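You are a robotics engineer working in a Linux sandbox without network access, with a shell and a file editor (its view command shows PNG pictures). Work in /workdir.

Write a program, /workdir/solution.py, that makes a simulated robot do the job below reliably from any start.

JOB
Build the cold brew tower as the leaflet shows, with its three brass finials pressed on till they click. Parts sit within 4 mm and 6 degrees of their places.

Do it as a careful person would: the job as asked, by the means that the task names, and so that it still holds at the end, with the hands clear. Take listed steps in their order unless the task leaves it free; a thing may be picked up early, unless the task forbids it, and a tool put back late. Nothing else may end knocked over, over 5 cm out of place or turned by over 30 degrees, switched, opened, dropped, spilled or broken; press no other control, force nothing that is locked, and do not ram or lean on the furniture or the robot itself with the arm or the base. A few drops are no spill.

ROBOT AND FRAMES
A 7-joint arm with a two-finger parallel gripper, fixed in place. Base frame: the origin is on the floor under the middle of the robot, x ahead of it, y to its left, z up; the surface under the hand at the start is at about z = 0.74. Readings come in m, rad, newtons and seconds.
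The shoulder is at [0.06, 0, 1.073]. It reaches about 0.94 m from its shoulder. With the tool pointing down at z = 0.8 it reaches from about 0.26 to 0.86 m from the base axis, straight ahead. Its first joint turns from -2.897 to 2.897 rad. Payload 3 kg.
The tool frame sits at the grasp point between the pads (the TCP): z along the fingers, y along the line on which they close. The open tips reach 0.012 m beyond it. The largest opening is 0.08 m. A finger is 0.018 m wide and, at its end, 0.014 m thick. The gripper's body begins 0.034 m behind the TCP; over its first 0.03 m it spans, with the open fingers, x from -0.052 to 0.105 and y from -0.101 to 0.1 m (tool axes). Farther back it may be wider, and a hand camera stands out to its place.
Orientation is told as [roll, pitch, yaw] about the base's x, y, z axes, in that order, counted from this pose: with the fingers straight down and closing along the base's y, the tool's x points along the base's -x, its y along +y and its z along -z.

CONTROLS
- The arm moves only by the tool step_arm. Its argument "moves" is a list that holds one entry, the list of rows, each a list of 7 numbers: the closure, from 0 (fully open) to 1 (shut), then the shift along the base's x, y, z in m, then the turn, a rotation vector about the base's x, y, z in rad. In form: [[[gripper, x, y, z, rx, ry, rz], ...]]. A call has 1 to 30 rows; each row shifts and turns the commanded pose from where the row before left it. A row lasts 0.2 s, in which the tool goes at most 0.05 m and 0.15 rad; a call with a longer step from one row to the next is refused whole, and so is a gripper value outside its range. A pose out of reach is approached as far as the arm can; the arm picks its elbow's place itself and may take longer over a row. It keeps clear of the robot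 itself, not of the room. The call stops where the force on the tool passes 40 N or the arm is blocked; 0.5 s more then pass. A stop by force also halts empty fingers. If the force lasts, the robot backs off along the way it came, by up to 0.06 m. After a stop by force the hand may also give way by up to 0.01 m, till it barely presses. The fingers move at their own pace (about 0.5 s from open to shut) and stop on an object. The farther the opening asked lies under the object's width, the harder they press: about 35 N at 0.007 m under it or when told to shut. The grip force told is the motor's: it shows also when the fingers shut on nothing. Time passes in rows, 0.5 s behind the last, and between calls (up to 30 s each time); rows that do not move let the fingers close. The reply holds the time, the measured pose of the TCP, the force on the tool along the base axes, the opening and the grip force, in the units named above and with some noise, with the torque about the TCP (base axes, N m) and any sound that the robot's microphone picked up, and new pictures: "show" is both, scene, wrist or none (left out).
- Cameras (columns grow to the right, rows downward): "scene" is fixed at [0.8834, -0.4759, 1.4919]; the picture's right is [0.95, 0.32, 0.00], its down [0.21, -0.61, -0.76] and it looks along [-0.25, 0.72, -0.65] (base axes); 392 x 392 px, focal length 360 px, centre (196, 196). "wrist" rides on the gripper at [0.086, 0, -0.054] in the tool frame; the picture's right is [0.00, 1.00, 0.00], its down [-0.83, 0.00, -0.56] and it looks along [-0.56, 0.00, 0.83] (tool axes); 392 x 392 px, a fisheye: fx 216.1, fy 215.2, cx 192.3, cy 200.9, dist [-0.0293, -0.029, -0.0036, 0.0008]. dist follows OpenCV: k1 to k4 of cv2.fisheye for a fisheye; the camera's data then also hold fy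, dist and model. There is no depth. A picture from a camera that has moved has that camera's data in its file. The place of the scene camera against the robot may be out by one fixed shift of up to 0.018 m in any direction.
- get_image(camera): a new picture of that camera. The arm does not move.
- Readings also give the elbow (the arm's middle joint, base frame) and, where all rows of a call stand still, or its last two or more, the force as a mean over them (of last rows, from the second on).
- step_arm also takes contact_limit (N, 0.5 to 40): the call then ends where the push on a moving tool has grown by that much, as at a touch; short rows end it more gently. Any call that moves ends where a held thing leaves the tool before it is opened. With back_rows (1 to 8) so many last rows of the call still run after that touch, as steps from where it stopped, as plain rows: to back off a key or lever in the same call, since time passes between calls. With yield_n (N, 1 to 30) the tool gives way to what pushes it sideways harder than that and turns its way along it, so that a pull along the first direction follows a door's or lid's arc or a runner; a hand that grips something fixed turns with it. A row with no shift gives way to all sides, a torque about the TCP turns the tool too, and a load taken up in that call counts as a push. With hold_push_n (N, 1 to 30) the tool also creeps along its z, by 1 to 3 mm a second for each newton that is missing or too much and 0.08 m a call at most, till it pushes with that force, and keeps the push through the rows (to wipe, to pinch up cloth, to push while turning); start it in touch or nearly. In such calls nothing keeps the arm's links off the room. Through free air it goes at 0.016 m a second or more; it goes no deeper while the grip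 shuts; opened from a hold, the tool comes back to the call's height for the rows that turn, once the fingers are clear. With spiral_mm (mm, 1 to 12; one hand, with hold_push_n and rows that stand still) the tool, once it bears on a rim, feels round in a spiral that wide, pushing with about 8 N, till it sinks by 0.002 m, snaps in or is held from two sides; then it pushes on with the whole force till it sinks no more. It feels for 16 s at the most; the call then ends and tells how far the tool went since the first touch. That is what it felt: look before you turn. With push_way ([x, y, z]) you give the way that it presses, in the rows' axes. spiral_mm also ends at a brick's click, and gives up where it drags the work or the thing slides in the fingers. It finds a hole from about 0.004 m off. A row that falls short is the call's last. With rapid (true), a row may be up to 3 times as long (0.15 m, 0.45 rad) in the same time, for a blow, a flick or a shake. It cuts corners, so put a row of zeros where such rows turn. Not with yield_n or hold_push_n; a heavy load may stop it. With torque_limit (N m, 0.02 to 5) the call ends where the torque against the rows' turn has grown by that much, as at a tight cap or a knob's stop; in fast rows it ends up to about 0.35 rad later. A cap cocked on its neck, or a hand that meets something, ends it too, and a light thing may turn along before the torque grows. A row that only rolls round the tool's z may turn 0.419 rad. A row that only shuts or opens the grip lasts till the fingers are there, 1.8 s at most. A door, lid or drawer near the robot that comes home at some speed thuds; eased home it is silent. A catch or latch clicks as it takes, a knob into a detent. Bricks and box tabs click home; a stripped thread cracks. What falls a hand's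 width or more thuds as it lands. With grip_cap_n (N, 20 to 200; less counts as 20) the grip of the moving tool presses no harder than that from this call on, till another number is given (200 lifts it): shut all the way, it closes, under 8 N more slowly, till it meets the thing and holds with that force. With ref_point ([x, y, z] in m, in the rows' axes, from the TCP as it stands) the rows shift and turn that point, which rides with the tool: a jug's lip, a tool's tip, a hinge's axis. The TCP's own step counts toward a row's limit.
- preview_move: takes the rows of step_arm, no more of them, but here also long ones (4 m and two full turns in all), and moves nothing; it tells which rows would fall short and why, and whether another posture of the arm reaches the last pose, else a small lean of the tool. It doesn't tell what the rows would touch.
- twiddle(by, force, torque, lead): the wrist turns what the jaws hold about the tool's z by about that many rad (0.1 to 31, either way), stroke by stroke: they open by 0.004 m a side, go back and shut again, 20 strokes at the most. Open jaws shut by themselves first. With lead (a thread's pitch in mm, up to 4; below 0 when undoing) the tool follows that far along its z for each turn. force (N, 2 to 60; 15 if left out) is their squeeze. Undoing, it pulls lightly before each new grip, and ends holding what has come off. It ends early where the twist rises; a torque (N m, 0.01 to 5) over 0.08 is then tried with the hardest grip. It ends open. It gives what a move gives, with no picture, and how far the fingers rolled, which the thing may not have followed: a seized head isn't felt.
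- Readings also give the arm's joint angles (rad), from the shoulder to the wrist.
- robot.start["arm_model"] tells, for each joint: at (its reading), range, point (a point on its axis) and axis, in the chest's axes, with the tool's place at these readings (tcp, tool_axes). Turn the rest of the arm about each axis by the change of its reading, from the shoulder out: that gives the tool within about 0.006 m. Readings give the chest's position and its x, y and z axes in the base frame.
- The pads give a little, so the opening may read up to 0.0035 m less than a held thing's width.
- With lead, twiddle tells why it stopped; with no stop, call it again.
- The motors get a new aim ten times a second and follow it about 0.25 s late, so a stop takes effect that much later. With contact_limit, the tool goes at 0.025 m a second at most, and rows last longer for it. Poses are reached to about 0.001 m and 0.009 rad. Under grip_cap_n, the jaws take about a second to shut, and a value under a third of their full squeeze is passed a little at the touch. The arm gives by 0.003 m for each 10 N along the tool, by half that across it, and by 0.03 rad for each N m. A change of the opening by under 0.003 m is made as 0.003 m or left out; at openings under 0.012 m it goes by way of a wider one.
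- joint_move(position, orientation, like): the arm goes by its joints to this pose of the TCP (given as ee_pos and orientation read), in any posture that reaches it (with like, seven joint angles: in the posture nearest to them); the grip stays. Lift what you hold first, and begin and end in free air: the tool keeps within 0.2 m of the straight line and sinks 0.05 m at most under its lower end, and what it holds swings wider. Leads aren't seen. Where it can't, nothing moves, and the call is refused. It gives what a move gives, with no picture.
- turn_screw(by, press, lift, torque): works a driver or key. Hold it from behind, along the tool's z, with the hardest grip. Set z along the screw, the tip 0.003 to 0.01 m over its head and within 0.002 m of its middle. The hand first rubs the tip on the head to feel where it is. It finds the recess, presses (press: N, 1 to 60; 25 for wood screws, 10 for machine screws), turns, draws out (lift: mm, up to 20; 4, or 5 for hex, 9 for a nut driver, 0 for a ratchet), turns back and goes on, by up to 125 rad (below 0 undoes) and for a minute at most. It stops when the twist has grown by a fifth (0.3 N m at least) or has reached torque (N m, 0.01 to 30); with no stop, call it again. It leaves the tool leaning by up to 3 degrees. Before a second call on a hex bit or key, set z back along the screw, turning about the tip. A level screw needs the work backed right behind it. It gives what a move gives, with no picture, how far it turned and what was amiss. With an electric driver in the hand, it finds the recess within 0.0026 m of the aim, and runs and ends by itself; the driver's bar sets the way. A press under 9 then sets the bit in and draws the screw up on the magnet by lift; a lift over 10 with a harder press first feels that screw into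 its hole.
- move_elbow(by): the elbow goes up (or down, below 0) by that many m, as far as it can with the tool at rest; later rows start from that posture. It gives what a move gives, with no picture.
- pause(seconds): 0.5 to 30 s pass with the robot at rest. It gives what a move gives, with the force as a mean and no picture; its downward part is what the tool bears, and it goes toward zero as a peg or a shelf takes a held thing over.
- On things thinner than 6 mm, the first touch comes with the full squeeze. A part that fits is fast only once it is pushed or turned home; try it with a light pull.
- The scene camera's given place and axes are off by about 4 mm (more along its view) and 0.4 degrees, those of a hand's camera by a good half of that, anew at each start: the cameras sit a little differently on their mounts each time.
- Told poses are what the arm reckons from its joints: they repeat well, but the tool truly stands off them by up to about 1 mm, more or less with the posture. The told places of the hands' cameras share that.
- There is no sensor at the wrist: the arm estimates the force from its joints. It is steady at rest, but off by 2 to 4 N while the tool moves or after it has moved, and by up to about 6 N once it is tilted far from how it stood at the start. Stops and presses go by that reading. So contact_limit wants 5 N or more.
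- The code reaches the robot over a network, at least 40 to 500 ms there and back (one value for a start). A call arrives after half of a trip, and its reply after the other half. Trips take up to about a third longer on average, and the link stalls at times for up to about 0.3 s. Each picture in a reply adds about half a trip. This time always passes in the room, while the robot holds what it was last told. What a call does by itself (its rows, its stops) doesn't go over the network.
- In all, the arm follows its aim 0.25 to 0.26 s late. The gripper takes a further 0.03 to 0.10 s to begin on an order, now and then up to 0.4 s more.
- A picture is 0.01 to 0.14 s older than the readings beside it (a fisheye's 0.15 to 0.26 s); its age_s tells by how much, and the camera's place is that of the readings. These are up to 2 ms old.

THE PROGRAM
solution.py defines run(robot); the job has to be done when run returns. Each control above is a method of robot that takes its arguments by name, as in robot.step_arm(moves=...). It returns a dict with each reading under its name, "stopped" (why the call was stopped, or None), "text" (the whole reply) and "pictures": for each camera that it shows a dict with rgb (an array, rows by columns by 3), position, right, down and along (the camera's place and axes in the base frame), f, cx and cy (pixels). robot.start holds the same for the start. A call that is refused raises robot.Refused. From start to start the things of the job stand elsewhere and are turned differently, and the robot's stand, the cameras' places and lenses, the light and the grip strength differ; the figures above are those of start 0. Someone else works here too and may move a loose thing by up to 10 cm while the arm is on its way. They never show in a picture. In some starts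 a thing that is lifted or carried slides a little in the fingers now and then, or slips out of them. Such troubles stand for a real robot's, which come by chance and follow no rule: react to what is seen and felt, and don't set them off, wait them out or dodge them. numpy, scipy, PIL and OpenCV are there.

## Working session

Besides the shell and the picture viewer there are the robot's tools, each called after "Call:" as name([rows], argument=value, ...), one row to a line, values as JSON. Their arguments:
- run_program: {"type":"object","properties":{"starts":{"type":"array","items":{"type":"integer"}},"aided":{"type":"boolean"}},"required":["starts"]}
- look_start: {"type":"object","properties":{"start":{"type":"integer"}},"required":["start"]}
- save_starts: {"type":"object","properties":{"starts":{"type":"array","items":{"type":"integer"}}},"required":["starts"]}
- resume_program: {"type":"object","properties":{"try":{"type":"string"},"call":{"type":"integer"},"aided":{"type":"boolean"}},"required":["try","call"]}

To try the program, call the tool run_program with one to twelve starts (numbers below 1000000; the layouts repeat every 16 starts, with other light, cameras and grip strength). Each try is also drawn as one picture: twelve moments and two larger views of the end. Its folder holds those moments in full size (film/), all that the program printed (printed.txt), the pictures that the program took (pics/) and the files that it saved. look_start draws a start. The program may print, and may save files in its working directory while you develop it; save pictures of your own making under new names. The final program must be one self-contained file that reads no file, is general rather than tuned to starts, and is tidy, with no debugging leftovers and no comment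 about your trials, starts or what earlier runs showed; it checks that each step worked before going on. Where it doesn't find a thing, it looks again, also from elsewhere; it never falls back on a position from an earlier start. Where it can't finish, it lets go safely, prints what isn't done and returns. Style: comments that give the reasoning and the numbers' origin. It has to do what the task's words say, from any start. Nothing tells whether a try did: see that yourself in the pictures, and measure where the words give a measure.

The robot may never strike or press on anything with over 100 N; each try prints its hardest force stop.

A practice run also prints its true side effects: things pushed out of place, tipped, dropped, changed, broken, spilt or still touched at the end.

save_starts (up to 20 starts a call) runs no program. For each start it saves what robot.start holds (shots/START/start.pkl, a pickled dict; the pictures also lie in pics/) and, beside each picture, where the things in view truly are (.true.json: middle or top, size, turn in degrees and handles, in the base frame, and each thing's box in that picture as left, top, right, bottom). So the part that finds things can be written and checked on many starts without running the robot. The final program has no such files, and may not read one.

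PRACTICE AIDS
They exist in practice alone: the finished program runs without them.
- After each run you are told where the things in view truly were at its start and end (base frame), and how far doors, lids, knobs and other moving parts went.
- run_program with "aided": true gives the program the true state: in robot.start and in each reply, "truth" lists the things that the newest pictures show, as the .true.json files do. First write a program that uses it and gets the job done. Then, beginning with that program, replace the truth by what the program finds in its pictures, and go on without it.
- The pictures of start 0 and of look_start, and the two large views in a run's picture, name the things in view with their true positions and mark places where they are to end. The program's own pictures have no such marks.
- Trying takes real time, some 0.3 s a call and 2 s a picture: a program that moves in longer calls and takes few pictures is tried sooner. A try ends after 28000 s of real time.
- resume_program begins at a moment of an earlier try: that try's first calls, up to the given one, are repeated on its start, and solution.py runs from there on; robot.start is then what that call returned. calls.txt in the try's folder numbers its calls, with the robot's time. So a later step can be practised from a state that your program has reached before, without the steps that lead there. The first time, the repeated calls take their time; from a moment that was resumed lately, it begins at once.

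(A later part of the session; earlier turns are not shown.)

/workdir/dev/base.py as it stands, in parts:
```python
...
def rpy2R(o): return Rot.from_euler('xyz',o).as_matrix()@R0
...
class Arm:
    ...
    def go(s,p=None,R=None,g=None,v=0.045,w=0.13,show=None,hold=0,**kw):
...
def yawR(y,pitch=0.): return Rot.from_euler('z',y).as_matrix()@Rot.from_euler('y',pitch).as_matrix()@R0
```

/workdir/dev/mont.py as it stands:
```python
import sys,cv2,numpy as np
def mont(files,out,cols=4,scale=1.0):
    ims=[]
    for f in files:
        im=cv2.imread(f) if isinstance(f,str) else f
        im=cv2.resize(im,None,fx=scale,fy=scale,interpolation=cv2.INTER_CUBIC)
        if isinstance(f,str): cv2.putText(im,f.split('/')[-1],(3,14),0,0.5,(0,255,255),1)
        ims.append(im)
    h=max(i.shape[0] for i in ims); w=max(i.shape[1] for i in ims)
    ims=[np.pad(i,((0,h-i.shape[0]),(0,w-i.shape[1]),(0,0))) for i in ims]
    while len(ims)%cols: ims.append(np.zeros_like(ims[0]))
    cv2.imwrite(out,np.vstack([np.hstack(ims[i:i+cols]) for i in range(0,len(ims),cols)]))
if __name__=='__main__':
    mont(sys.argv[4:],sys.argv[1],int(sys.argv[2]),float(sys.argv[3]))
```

View /workdir/v/a.png

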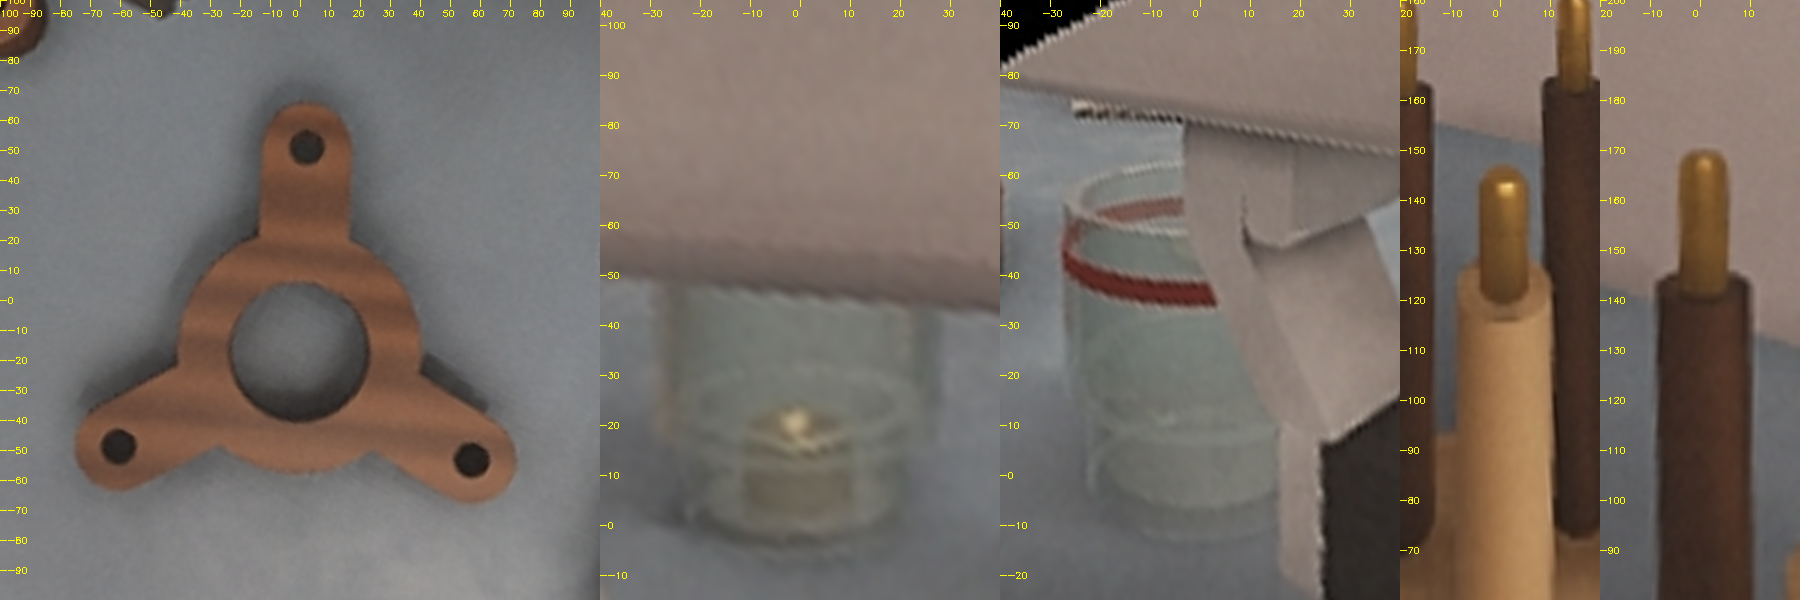

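View /workdir/v/b.png

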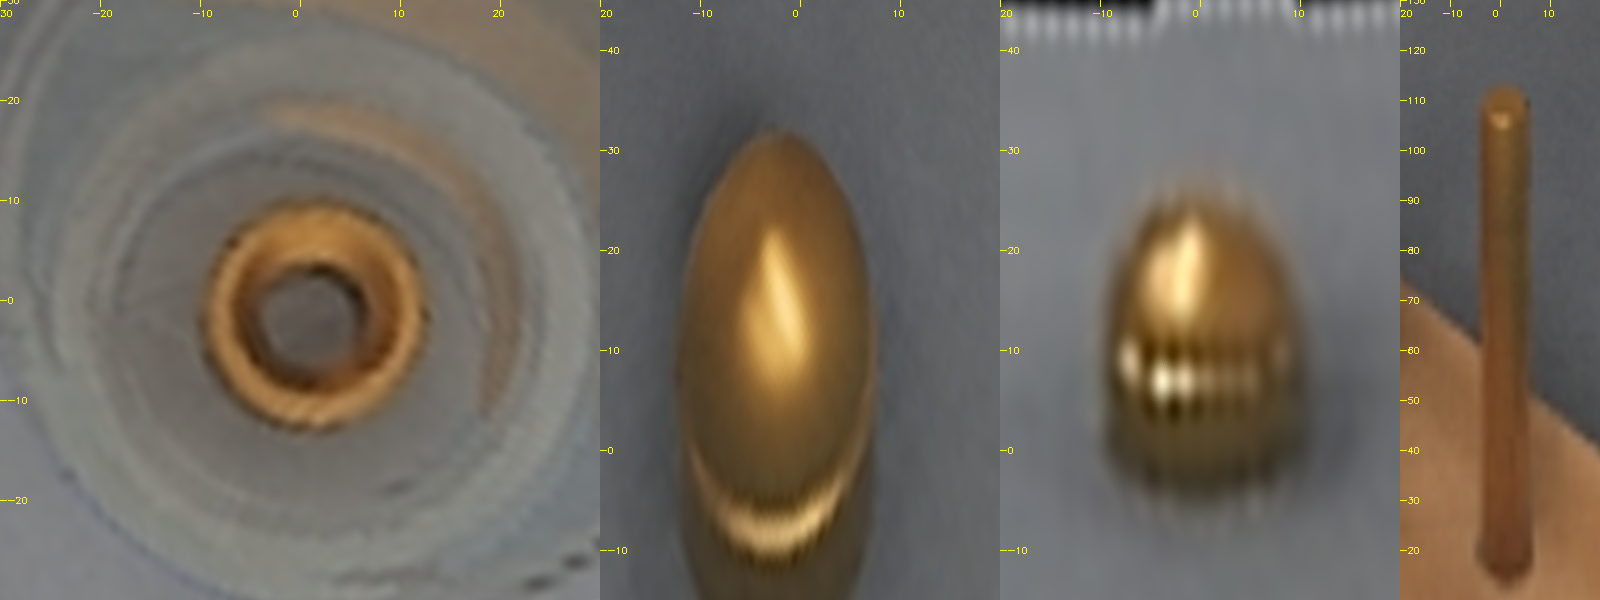

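```bash
cd /workdir
cat > dev/e1.py <<'EOF'
def run(robot):
    np.set_printoptions(suppress=True,precision=1,linewidth=150)
    a=Arm(robot)
    def rep(tag,r):
        e=Rot.from_matrix(rpy2R(r['orientation'])@a.R.T).as_rotvec()
        print(tag,'t%.1f'%r['clock'],(np.array(r['ee_pos'])-a.p)*1000,e*1000,np.array(r['ft_force']),np.array(r['wrist_torque'])*100,(r['stopped'] or '')[:20])
    rep('move',a.go([0.45,0.2,0.9],yawR(1.2)))
    for i in range(3): rep('still',a.go())
    rep('move',a.go([0.68,0.2,0.86],yawR(0.2)))
    for i in range(2): rep('still',a.go())
    for d in ([.0005,0,0],[.0005,0,0],[-.001,0,0],[0,.001,0],[0,-.0004,0]): rep('step%s'%d,a.go(a.p+d))
    for i in range(3): rep('down',a.go(a.p+[0,0,-0.01],v=0.0015,contact_limit=6))
    a.go([0.72,0.2,0.80],g=1); rep('down',a.go([0.72,0.2,0.758]))
    for v in (0.001,0.002):
        r=robot.step_arm(moves=[[[1,0,0,-v,0,0,0]]*12],contact_limit=6); a.p=np.array([0.72,0.2,0.753]); rep('touch',r)
        for i in range(2): rep('still',robot.step_arm(moves=[[[1,0,0,0,0,0,0]]*2]))
        r=robot.step_arm(moves=[[[1,0,0,0.006,0,0,0]]]); rep('up6',r); rep('still',robot.step_arm(moves=[[[1,0,0,0,0,0,0]]*2]))
    r=robot.step_arm(moves=[[[1,0,0,0,0,0,0]]*8],hold_push_n=15); rep('push',r); print(r['text']); print([k for k in r])
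    r=robot.step_arm(moves=[[[1,0,0,0.03,0,0,0]]*4]); rep('up',r)
    r=robot.move_elbow(by=0.1); print(r['joint angles'],r['text'][:200])
EOF
cat dev/base.py dev/e1.py > solution.py;  python3 dev/mont.py v/a.png 5 0.8 $(ls runs/008_start14/pics/*scene.png | sed -n '1p;2p;4p;6p;8p;10p;12p;14p;16p;18p')
```

```text
(no output)
```

Call:
run_program(starts=[4])

```text
start 4: the program ran to its end; ended at 42 s after 30 calls; force stops 0; side effects: none; picture: runs/010_start4/film.png
truly, at the start (base frame, m): round tower base middle [0.47, 0.373, 0.753], turned -131.0 degrees; long walnut post middle [0.366, 0.75, 0.829], turned -13.0 degrees; short beech post middle [0.379, 0.696, 0.825], turned -13.0 degrees; long walnut post middle [0.414, 0.739, 0.829], turned -13.0 degrees; short beech post middle [0.427, 0.684, 0.825], turned -13.0 degrees; long walnut post middle [0.463, 0.727, 0.829], turned -13.0 degrees; short beech post middle [0.476, 0.673, 0.825], turned -13.0 degrees; three-armed shelf middle [0.272, 0.495, 0.746], turned -2.0 degrees; three-armed shelf middle [0.133, 0.664, 0.746], turned 77.0 degrees; cork coaster middle [0.661, 0.091, 0.748], turned 8.0 degrees; straight glass carafe middle [0.608, 0.514, 0.776], turned -131.0 degrees; white drip lid middle [0.455, 0.059, 0.748], turned 11.0 degrees; short grounds glass middle [0.517, 0.195, 0.768], turned 8.0 degrees; stemmed steel filter middle [0.607, 0.287, 0.78], turned 140.0 degrees; red shower lid middle [0.562, 0.023, 0.748], turned 174.0 degrees; tall water glass middle [0.58, 0.618, 0.777], turned 153.0 degrees
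truly, at the end (base frame, m): round tower base middle [0.47, 0.373, 0.753], turned -131.0 degrees; long walnut post middle [0.366, 0.75, 0.829], turned -13.0 degrees; short beech post middle [0.379, 0.696, 0.825], turned -13.0 degrees; long walnut post middle [0.414, 0.739, 0.829], turned -13.0 degrees; short beech post middle [0.427, 0.684, 0.825], turned -13.0 degrees; long walnut post middle [0.463, 0.727, 0.829], turned -13.0 degrees; short beech post middle [0.476, 0.673, 0.825], turned -13.0 degrees; three-armed shelf middle [0.272, 0.495, 0.746], turned -2.0 degrees; three-armed shelf middle [0.133, 0.664, 0.746], turned 77.0 degrees; cork coaster middle [0.661, 0.091, 0.748], turned 8.0 degrees; straight glass carafe middle [0.608, 0.514, 0.776], turned -131.0 degrees; white drip lid middle [0.455, 0.059, 0.748], turned 11.0 degrees; short grounds glass middle [0.517, 0.195, 0.768], turned 8.0 degrees; stemmed steel filter middle [0.607, 0.287, 0.78], turned 140.0 degrees; red shower lid middle [0.562, 0.023, 0.748], turned 174.0 degrees; tall water glass middle [0.58, 0.618, 0.777], turned 153.0 degrees
] [-5.1 -0.   4. ] [-1.1 -0.8  0.7] [33.  3. -5.] 
step[0, 0.001, 0] t13.4 [ 0.3 -0.2 -0.5] [-5.1 -0.   4. ] [-1.1 -0.8  0.7] [33.  2. -5.] 
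step[0, -0.0004, 0] t14.3 [ 0.3  0.2 -0.5] [-5.1 -0.   4. ] [-1.1 -0.8  0.7] [33.  3. -5.] 
down t16.4 [ 0.3  0.3 -0.3] [-5.1 -0.   4. ] [-1.1 -1.1  0.1] [33. -4. -8.] 
down t18.6 [-0.1 -0.1  0.2] [-5.1 -0.   4. ] [-0.2 -1.9  0.6] [ 34.  12. -11.] 
down t20.7 [ 0.3  0.2 -0.4] [-5.1 -0.   4. ] [ 0.8 -1.9  0.2] [15. 28. -6.] 
down t23.4 [0.2 0.8 0.4] [-4.9 -1.   4. ] [-0.6 -0.6 -1.7] [16. -9.  2.] 
touch t26.0 [ 0.2  0.7 -0.4] [-4.9 -1.   4. ] [ 0.2 -0.5 -0.2] [ 24.   5. -11.] stopped in row 9: th
still t27.1 [ 0.2  0.8 -0.4] [-4.9 -1.   4. ] [ 0.1 -0.5  0.1] [ 23.   4. -11.] 
still t28.2 [ 0.2  0.8 -0.4] [-4.9 -1.   4. ] [ 0.1 -0.6  0. ] [ 23.   5. -11.] 
up6 t29.2 [-0.2  0.9  5.4] [-4.9 -1.   4. ] [-0.2  0.  -1.2] [25.  5. 12.] 
still t30.3 [0.  0.9 5.3] [-4.9 -1.   4. ] [-0.1 -0.1 -1.1] [26.  7. 14.] 
touch t32.0 [-0.1  0.3 -0.2] [-4.9 -1.   4. ] [-1.  -0.9  0.6] [ 15. -10.   6.] stopped in row 5: th
still t33.2 [ 0.   0.4 -0.2] [-4.9 -1.   4. ] [-1.  -1.   0.7] [ 16. -10.   6.] 
still t34.3 [ 0.   0.4 -0.2] [-4.9 -1.   4. ] [-1.  -1.   0.7] [ 15. -10.   6.] 
up6 t35.2 [-0.1  0.3  5.4] [-4.9 -1.   4. ] [ 0.7 -2.  -0.3] [ 42.  14. -12.] 
still t36.4 [0.  0.2 5.3] [-4.9 -1.   4. ] [ 0.7 -2.1 -0.3] [ 42.  13. -11.] 
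push t38.7 [ 0.2  0.2 -0.3] [-1.6 -2.4  4. ] [-7.5 -4.1 15.3] [30. 10. 14.] 
clock: 38.7
ee_pos: [0.7202, 0.2002, 0.7527]
orientation: [-0.002, -0.002, 0.204]
ft_force: [-7.5, -4.1, 15.3]
mean force: [-6.42, -3.85, 13.13]
wrist_torque: [0.3, 0.1, 0.14]
opening: 0.0
finger_force: 17.8
joint angles: [0.459, 0.904, -0.188, 1.571, 0.23, 0.688, -0.042]
elbow: [0.334, 0.119, 1.205]
joints allow a turn about the tool's z of: [2.443, -4.189]
chest position: [-0.0004, -0.0001, 1.073]
chest axes: [[1.0, 0.0, 0.0005], [0.0, 1.0, 0.0001], [-0.0005, -0.0001, 1.0]]
['stopped', 'text', 'clock', 'ee_pos', 'orientation', 'ft_force', 'mean force', 'wrist_torque', 'opening', 'finger_force', 'joint angles', 'elbow', "joints allow a turn about the tool's z of", 'chest position', 'chest axes', 'pictures']
up t40.4 [  0.    0.5 113.6] [-4.9 -1.   4. ] [-0.4 -1.3  0.3] [33. -2. -1.] 
[0.483, 0.686, -0.222, 1.628, 0.18, 0.848, -0.012] clock: 41.4
ee_pos: [0.7201, 0.2004, 0.8665]
orientation: [-0.005, 0.0, 0.204]
ft_force: [-0.3, -1.3, 0.1]
wrist_torque: [0.32, -0.02, 0.0]
opening: 0.0
finger_force: 17.8
joint angles: [0.483, 0.686,
```

View /workdir/v/a.png

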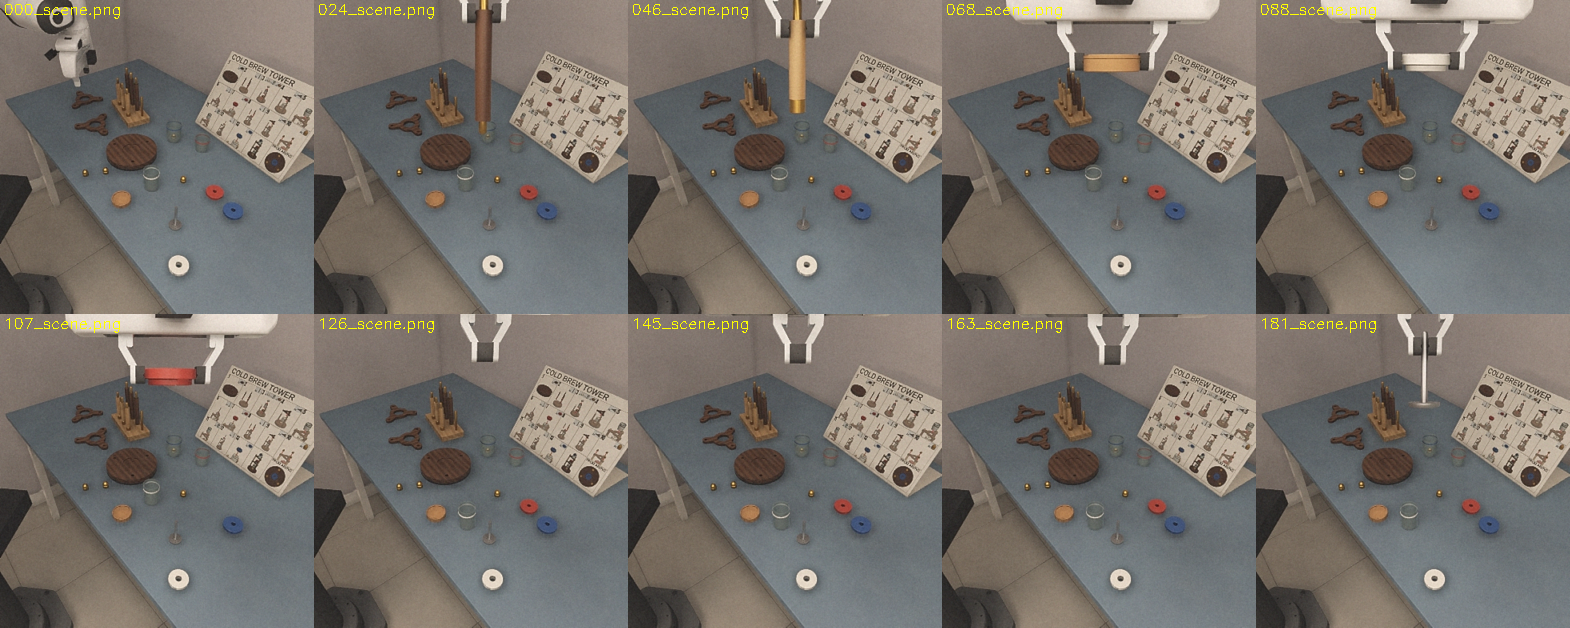

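```bash
cd /workdir; head -12 runs/010_start4/printed.txt; python3 dev/mont.py v/a.png 6 0.75 $(ls runs/008_start14/pics/*wrist.png | sed -n '5,22p'); ls runs/008_start14/pics/*wrist.png | sed -n '20,22p'
```

```text
move t2.6 [ 0.   0.3 -0.5] [-1.1  2.6  4. ] [ 0.5  0.3 -0.7] [ 2. 12. -8.] 
still t3.6 [-0.1  0.3 -0.3] [-1.9  0.7 -1. ] [ 0.5  0.3 -0.8] [ 6. 13. -5.] 
still t4.5 [-0.1  0.3 -0.3] [-1.9  0.7 -1. ] [ 0.5  0.3 -0.7] [ 7. 13. -6.] 
still t5.4 [-0.1  0.3 -0.3] [-1.9  0.7 -1. ] [ 0.5  0.2 -0.7] [ 8. 13. -5.] 
move t7.8 [ 1.1  0.8 -0.6] [-5.9  3.9  0. ] [ 0.  -0.7  0.3] [12. 17.  1.] 
still t8.7 [ 0.5  0.7 -0.6] [-5.1 -0.   4. ] [-0.7 -0.6  0.3] [9. 9. 8.] 
still t9.6 [ 0.5  0.7 -0.6] [-5.1 -0.   4. ] [-0.7 -0.5  0.4] [8. 9. 9.] 
step[0.0005, 0, 0] t10.6 [ 0.   0.7 -0.6] [-5.1 -0.   4. ] [-0.8 -0.6  0.3] [9. 9. 9.] 
step[0.0005, 0, 0] t11.5 [ 0.4  0.7 -0.4] [-5.1 -0.   4. ] [-0.6 -1.   0.8] [16. -4. 16.] 
step[-0.001, 0, 0] t12.4 [ 0.2  0.8 -0.5] [-5.1 -0.   4. ] [-1.1 -0.8  0.7] [33.  3. -5.] 
step[0, 0.001, 0] t13.4 [ 0.3 -0.2 -0.5] [-5.1 -0.   4. ] [-1.1 -0.8  0.7] [33.  2. -5.] 
step[0, -0.0004, 0] t14.3 [ 0.3  0.2 -0.5] [-5.1 -0.   4. ] [-1.1 -0.8  0.7] [33.  3. -5.] 
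runs/008_start14/pics/118_wrist.png
runs/008_start14/pics/121_wrist.png
runs/008_start14/pics/123_wrist.png
```

View /workdir/v/a.png

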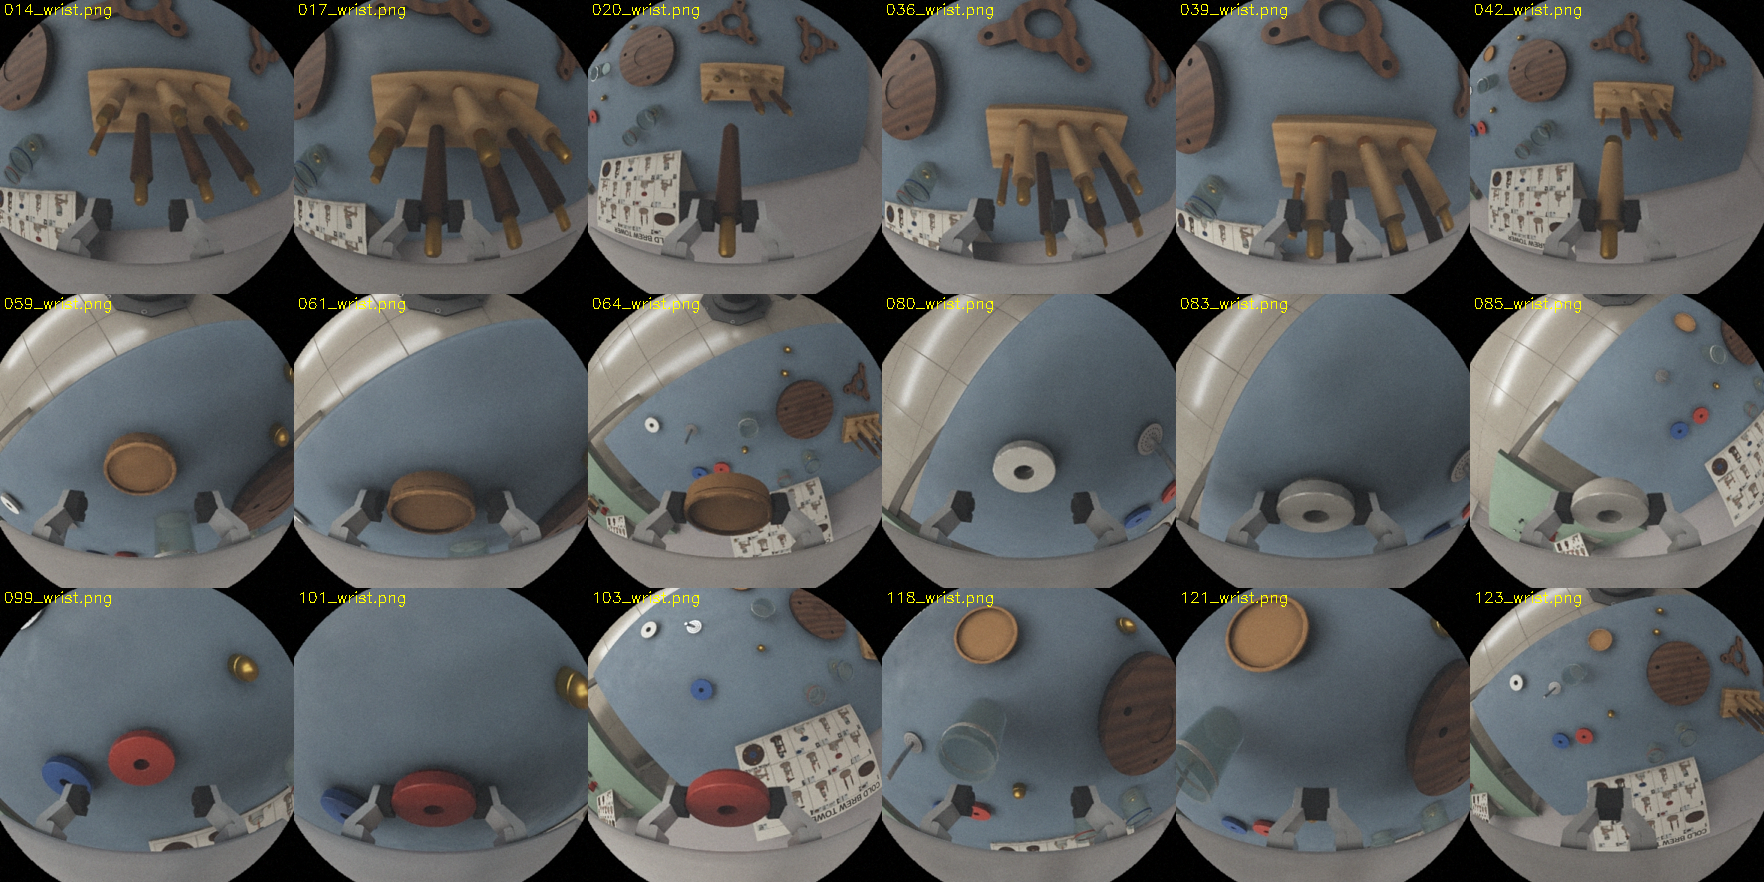

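```bash
cd /workdir; ls; ls dev runs shots | head -80; cat dev/base.py; cat dev/geo.py
```

```text
dev
pics
runs
shots
solution.py
start0
v
dev:
base.py
calall.py
e1.py
geo.py
mont.py

runs:
002_start4
003_start4
004_start4
005_start4
006_start14
007_start0
007_start11
007_start2
008_start14
009_start16
009_start17
009_start19
009_start21
009_start22
009_start23
009_start24
009_start25
009_start26
009_start27
009_start28
009_start29
010_start4

shots:
0
1
10
11
12
13
14
15
2
3
4
5
6
7
8
9
import numpy as np, cv2, pickle, json
from scipy.spatial.transform import Rotation as Rot
R0=np.diag([-1.,1.,-1.])
def rpy2R(o): return Rot.from_euler('xyz',o).as_matrix()@R0
def R2rpy(R): return Rot.from_matrix(R@R0.T).as_euler('xyz')
def camR(c):
    M=np.array([c['right'],c['down'],c['along']],float)
    u,s,vt=np.linalg.svd(M); return u@vt
def project(c,P):
    q=(np.asarray(P,float)-np.asarray(c['position']))@camR(c).T
    if c.get('model')=='fisheye':
        r=np.hypot(q[...,0],q[...,1])+1e-12; t=np.arctan2(r,q[...,2]); k=c['dist']
        d=t*(1+k[0]*t**2+k[1]*t**4+k[2]*t**6+k[3]*t**8)
        return np.stack([c['cx']+c['f']*d*q[...,0]/r,c['cy']+c['fy']*d*q[...,1]/r],-1)
    return np.stack([c['cx']+c['f']*q[...,0]/q[...,2],c['cy']+c['f']*q[...,1]/q[...,2]],-1)
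def rays(c,uv):
    uv=np.asarray(uv,float)
    x=(uv[...,0]-c['cx'])/c['f']; y=(uv[...,1]-c['cy'])/c.get('fy',c['f'])
    if c.get('model')=='fisheye':
        d=np.hypot(x,y)+1e-12; t=d.copy(); k=c['dist']
        for _ in range(12): t=np.minimum(d/(1+k[0]*t**2+k[1]*t**4+k[2]*t**6+k[3]*t**8),1.5)
        q=np.stack([np.sin(t)*x/d,np.sin(t)*y/d,np.cos(t)],-1)
    else:
        q=np.stack([x,y,np.ones_like(x)],-1); q/=np.linalg.norm(q,axis=-1,keepdims=True)
    return q@camR(c)
def onz(c,uv,z):
    d=rays(c,uv); p=np.asarray(c['position']); return p+d*((z-p[2])/d[...,2])[...,None]
def loadpic(path):
    c=json.load(open(path.replace('.png','.json'))); c['rgb']=cv2.imread(path)[...,::-1].copy(); return c
class Arm:
    def __init__(s,robot):
        s.r=robot; s.last=robot.start; s.p=np.array(robot.start['ee_pos'],float); s.R=rpy2R(robot.start['orientation']); s.g=1-robot.start['opening']/0.08
        s.g=float(np.clip(s.g,0,1))
    def rows(s,p,R,g,v=0.045,w=0.13,p0=None,R0_=None):
        p0=s.p if p0 is None else p0; Ra=s.R if R0_ is None else R0_
        d=np.asarray(p)-p0; rv=Rot.from_matrix(R@Ra.T).as_rotvec()
        n=int(max(1,np.ceil(np.linalg.norm(d)/v),np.ceil(np.linalg.norm(rv)/w)))
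        return [[g,*(d/n),*(rv/n)] for _ in range(n)]
    def go(s,p=None,R=None,g=None,v=0.045,w=0.13,show=None,hold=0,**kw):
        p=s.p if p is None else np.array(p,float); R=s.R if R is None else R; g=s.g if g is None else g
        rows=s.rows(p,R,g,v,w)+[[g,0,0,0,0,0,0]]*hold
        while rows:
            ch,rows=rows[:30],rows[30:]
            k=dict(kw)
            if show and not rows: k['show']=show
            s.last=s.r.step_arm(moves=[[list(map(float,x)) for x in ch]],**k)
            if s.last['stopped']: break
        s.g=g
        pm=np.array(s.last['ee_pos']); Rm=rpy2R(s.last['orientation'])
        if s.last['stopped'] or np.linalg.norm(pm-p)>0.01:
            print('STOP',s.last['stopped'],pm,p); s.p=pm; s.R=Rm
        else: s.p=p; s.R=R
        return s.last
CAM_T=np.array([0.086,0,-0.054]); CAM_A=np.array([-0.5628,0,0.8266])
def yawR(y,pitch=0.): return Rot.from_euler('z',y).as_matrix()@Rot.from_euler('y',pitch).as_matrix()@R0
import sys,glob; sys.path.insert(0,'/workdir/dev')
from base import *
from mont import mont
from scipy.optimize import least_squares
def corr(c,m):
    R=camR(c); d=dict(c); Rn=Rot.from_rotvec(m[3:6]).as_matrix()@R
    d['position']=np.array(c['position'])+R.T@m[:3]; d['right'],d['down'],d['along']=Rn
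    return d
def handmask(uv):
    u,v=uv[...,0],uv[...,1]
    ok=(v<345-0.0022*(u-192)**2)&(np.hypot(u-192,v-201)<195)&(u>4)&(u<388)&(v>4)
    ok&=~((v>248)&(np.abs(u-192)>68))
    return ok
def measure(c,uv,n,reach):
    s=np.arange(-reach-1,reach+1.01,0.5); t=np.stack([-n[:,1],n[:,0]],1)
    img=c['rgb'].astype(np.float32); prof=0
    for k in (-1,0,1):
        q=(uv[:,None]+s[None,:,None]*n[:,None]+k*t[:,None]).astype(np.float32)
        prof=prof+cv2.remap(img,q[...,0],q[...,1],cv2.INTER_LINEAR)/3
    g=np.linalg.norm(prof[:,2:]-prof[:,:-2],axis=2); s=s[1:-1]
    w=g*np.exp(-0.5*(s/reach)**2); w[:,0]=w[:,-1]=0
    w[:,1:-1]*=(g[:,1:-1]>=g[:,2:])&(g[:,1:-1]>=g[:,:-2])
    i=np.clip(w.argmax(1),1,len(s)-2); k=np.arange(len(i))
    a,b,cc=g[k,i-1],g[k,i],g[k,i+1]
    off=s[i]+0.5*np.clip(0.5*(a-cc)/np.minimum(a-2*b+cc,-1e-6),-1,1)
    return off,b*(w.max(1)>0)
def circ(cx,cy,z,r,n=40):
    a=np.arange(n)*2*np.pi/n
    return np.stack([cx+r*np.cos(a),cy+r*np.sin(a),z+0*a],1),np.stack([-np.sin(a),np.cos(a),0*a],1)
def fit(views,model,x0,reaches=(6,4,3,2,2),thr=5,camf=None,verbose=True):
    x=np.array(x0,float)
    for reach in reaches:
        obs=[]
        for c in views:
            cc=camf(c,x) if camf else c
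            P,T=model(x,cc); uv=project(cc,P); t=project(cc,P+T*1e-4)-uv; t/=np.linalg.norm(t,axis=1,keepdims=True)+1e-12
            n=np.stack([t[:,1],-t[:,0]],1); off,g=measure(c,uv,n,reach)
            ok=(g>thr)&(np.linalg.norm(T,axis=1)>0.5)
            if c.get('model'): ok&=handmask(uv)
            obs.append((ok,(uv+off[:,None]*n)[ok],n[ok]))
        def res(y):
            out=[]
            for c,(ok,q,n) in zip(views,obs):
                cc=camf(c,y) if camf else c
                out.append(((project(cc,model(y,cc)[0][ok])-q)*n).sum(1))
            return np.concatenate(out)
        r=least_squares(res,x,loss='cauchy',f_scale=0.15*reach,x_scale=1e-3); x=r.x
    if verbose: print('n',len(r.fun),'med',np.median(np.abs(r.fun)).round(3))
    return x,obs,r
def draw(c,P,scale=3,box=None,col=(0,255,0)):
    uv=project(c,P); im=cv2.resize(c['rgb'][...,::-1],None,fx=scale,fy=scale,interpolation=cv2.INTER_CUBIC)
    for p in uv: cv2.circle(im,(int((p[0]+.5)*scale*8-4),int((p[1]+.5)*scale*8-4)),6,col,-1,cv2.LINE_AA,3)
    if box:
        m=np.clip((uv.min(0)+uv.max(0))/2,box/2,392-box/2); a=((m-box/2)*scale).astype(int); im=im[a[1]:a[1]+box*scale,a[0]:a[0]+box*scale]
    return im
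def basemodel(x,c):
    cx,cy,yaw,R,rp,rh,rr,z=x[6:14]; z=0.766
    L=[circ(cx,cy,z,R,120),circ(cx,cy,z,rr,40)]+[circ(cx+rp*np.cos(yaw+k*2*np.pi/3),cy+rp*np.sin(yaw+k*2*np.pi/3),z,rh,16) for k in range(3)]
    return np.vstack([l[0] for l in L]),np.vstack([l[1] for l in L])
```

```bash
cd /workdir; cat dev/calall.py; cat dev/e1.py
```

```text
import sys; sys.path.insert(0,'/workdir')
from dev.geo import *
np.set_printoptions(suppress=True,precision=2,linewidth=150)
for d in sorted(glob.glob('runs/009*')):
    t=json.load(open(d+'/log.json'))['truth'][0]; b=t['centre'][:2]; yaw=t['yaw']
    V=[loadpic(f) for f in sorted(glob.glob(f'{d}/pics/*wrist.png'))][1:]
    V=[c for c in V if handmask(project(c,[*b,0.766])) and np.linalg.norm(np.array([*b,0.766])-c['position'])<0.36]
    x0=[0]*6+[*b,np.radians(yaw+90),0.09,0.068,0.005,0.03,0.766]
    x,obs,r=fit(V,basemodel,x0,camf=lambda c,x:corr(c,x[:6]),reaches=(8,6,4,3,2,1.5),verbose=False)
    print(d,len(V),x[:6]*1000,(x[6:8]-b)*1000,x[9:13]*1000,np.median(np.abs(r.fun)).round(2))
    np.save(f'{d}/mount.npy',x[:6])
def run(robot):
    np.set_printoptions(suppress=True,precision=1,linewidth=150)
    a=Arm(robot)
    def rep(tag,r):
        e=Rot.from_matrix(rpy2R(r['orientation'])@a.R.T).as_rotvec()
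        print(tag,'t%.1f'%r['clock'],(np.array(r['ee_pos'])-a.p)*1000,e*1000,np.array(r['ft_force']),np.array(r['wrist_torque'])*100,(r['stopped'] or '')[:20])
    rep('move',a.go([0.45,0.2,0.9],yawR(1.2)))
    for i in range(3): rep('still',a.go())
    rep('move',a.go([0.68,0.2,0.86],yawR(0.2)))
    for i in range(2): rep('still',a.go())
    for d in ([.0005,0,0],[.0005,0,0],[-.001,0,0],[0,.001,0],[0,-.0004,0]): rep('step%s'%d,a.go(a.p+d))
    for i in range(3): rep('down',a.go(a.p+[0,0,-0.01],v=0.0015,contact_limit=6))
    a.go([0.72,0.2,0.80],g=1); rep('down',a.go([0.72,0.2,0.758]))
    for v in (0.001,0.002):
        r=robot.step_arm(moves=[[[1,0,0,-v,0,0,0]]*12],contact_limit=6); a.p=np.array([0.72,0.2,0.753]); rep('touch',r)
        for i in range(2): rep('still',robot.step_arm(moves=[[[1,0,0,0,0,0,0]]*2]))
        r=robot.step_arm(moves=[[[1,0,0,0.006,0,0,0]]]); rep('up6',r); rep('still',robot.step_arm(moves=[[[1,0,0,0,0,0,0]]*2]))
    r=robot.step_arm(moves=[[[1,0,0,0,0,0,0]]*8],hold_push_n=15); rep('push',r); print(r['text']); print([k for k in r])
    r=robot.step_arm(moves=[[[1,0,0,0.03,0,0,0]]*4]); rep('up',r)
    r=robot.move_elbow(by=0.1); print(r['joint angles'],r['text'][:200])
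```

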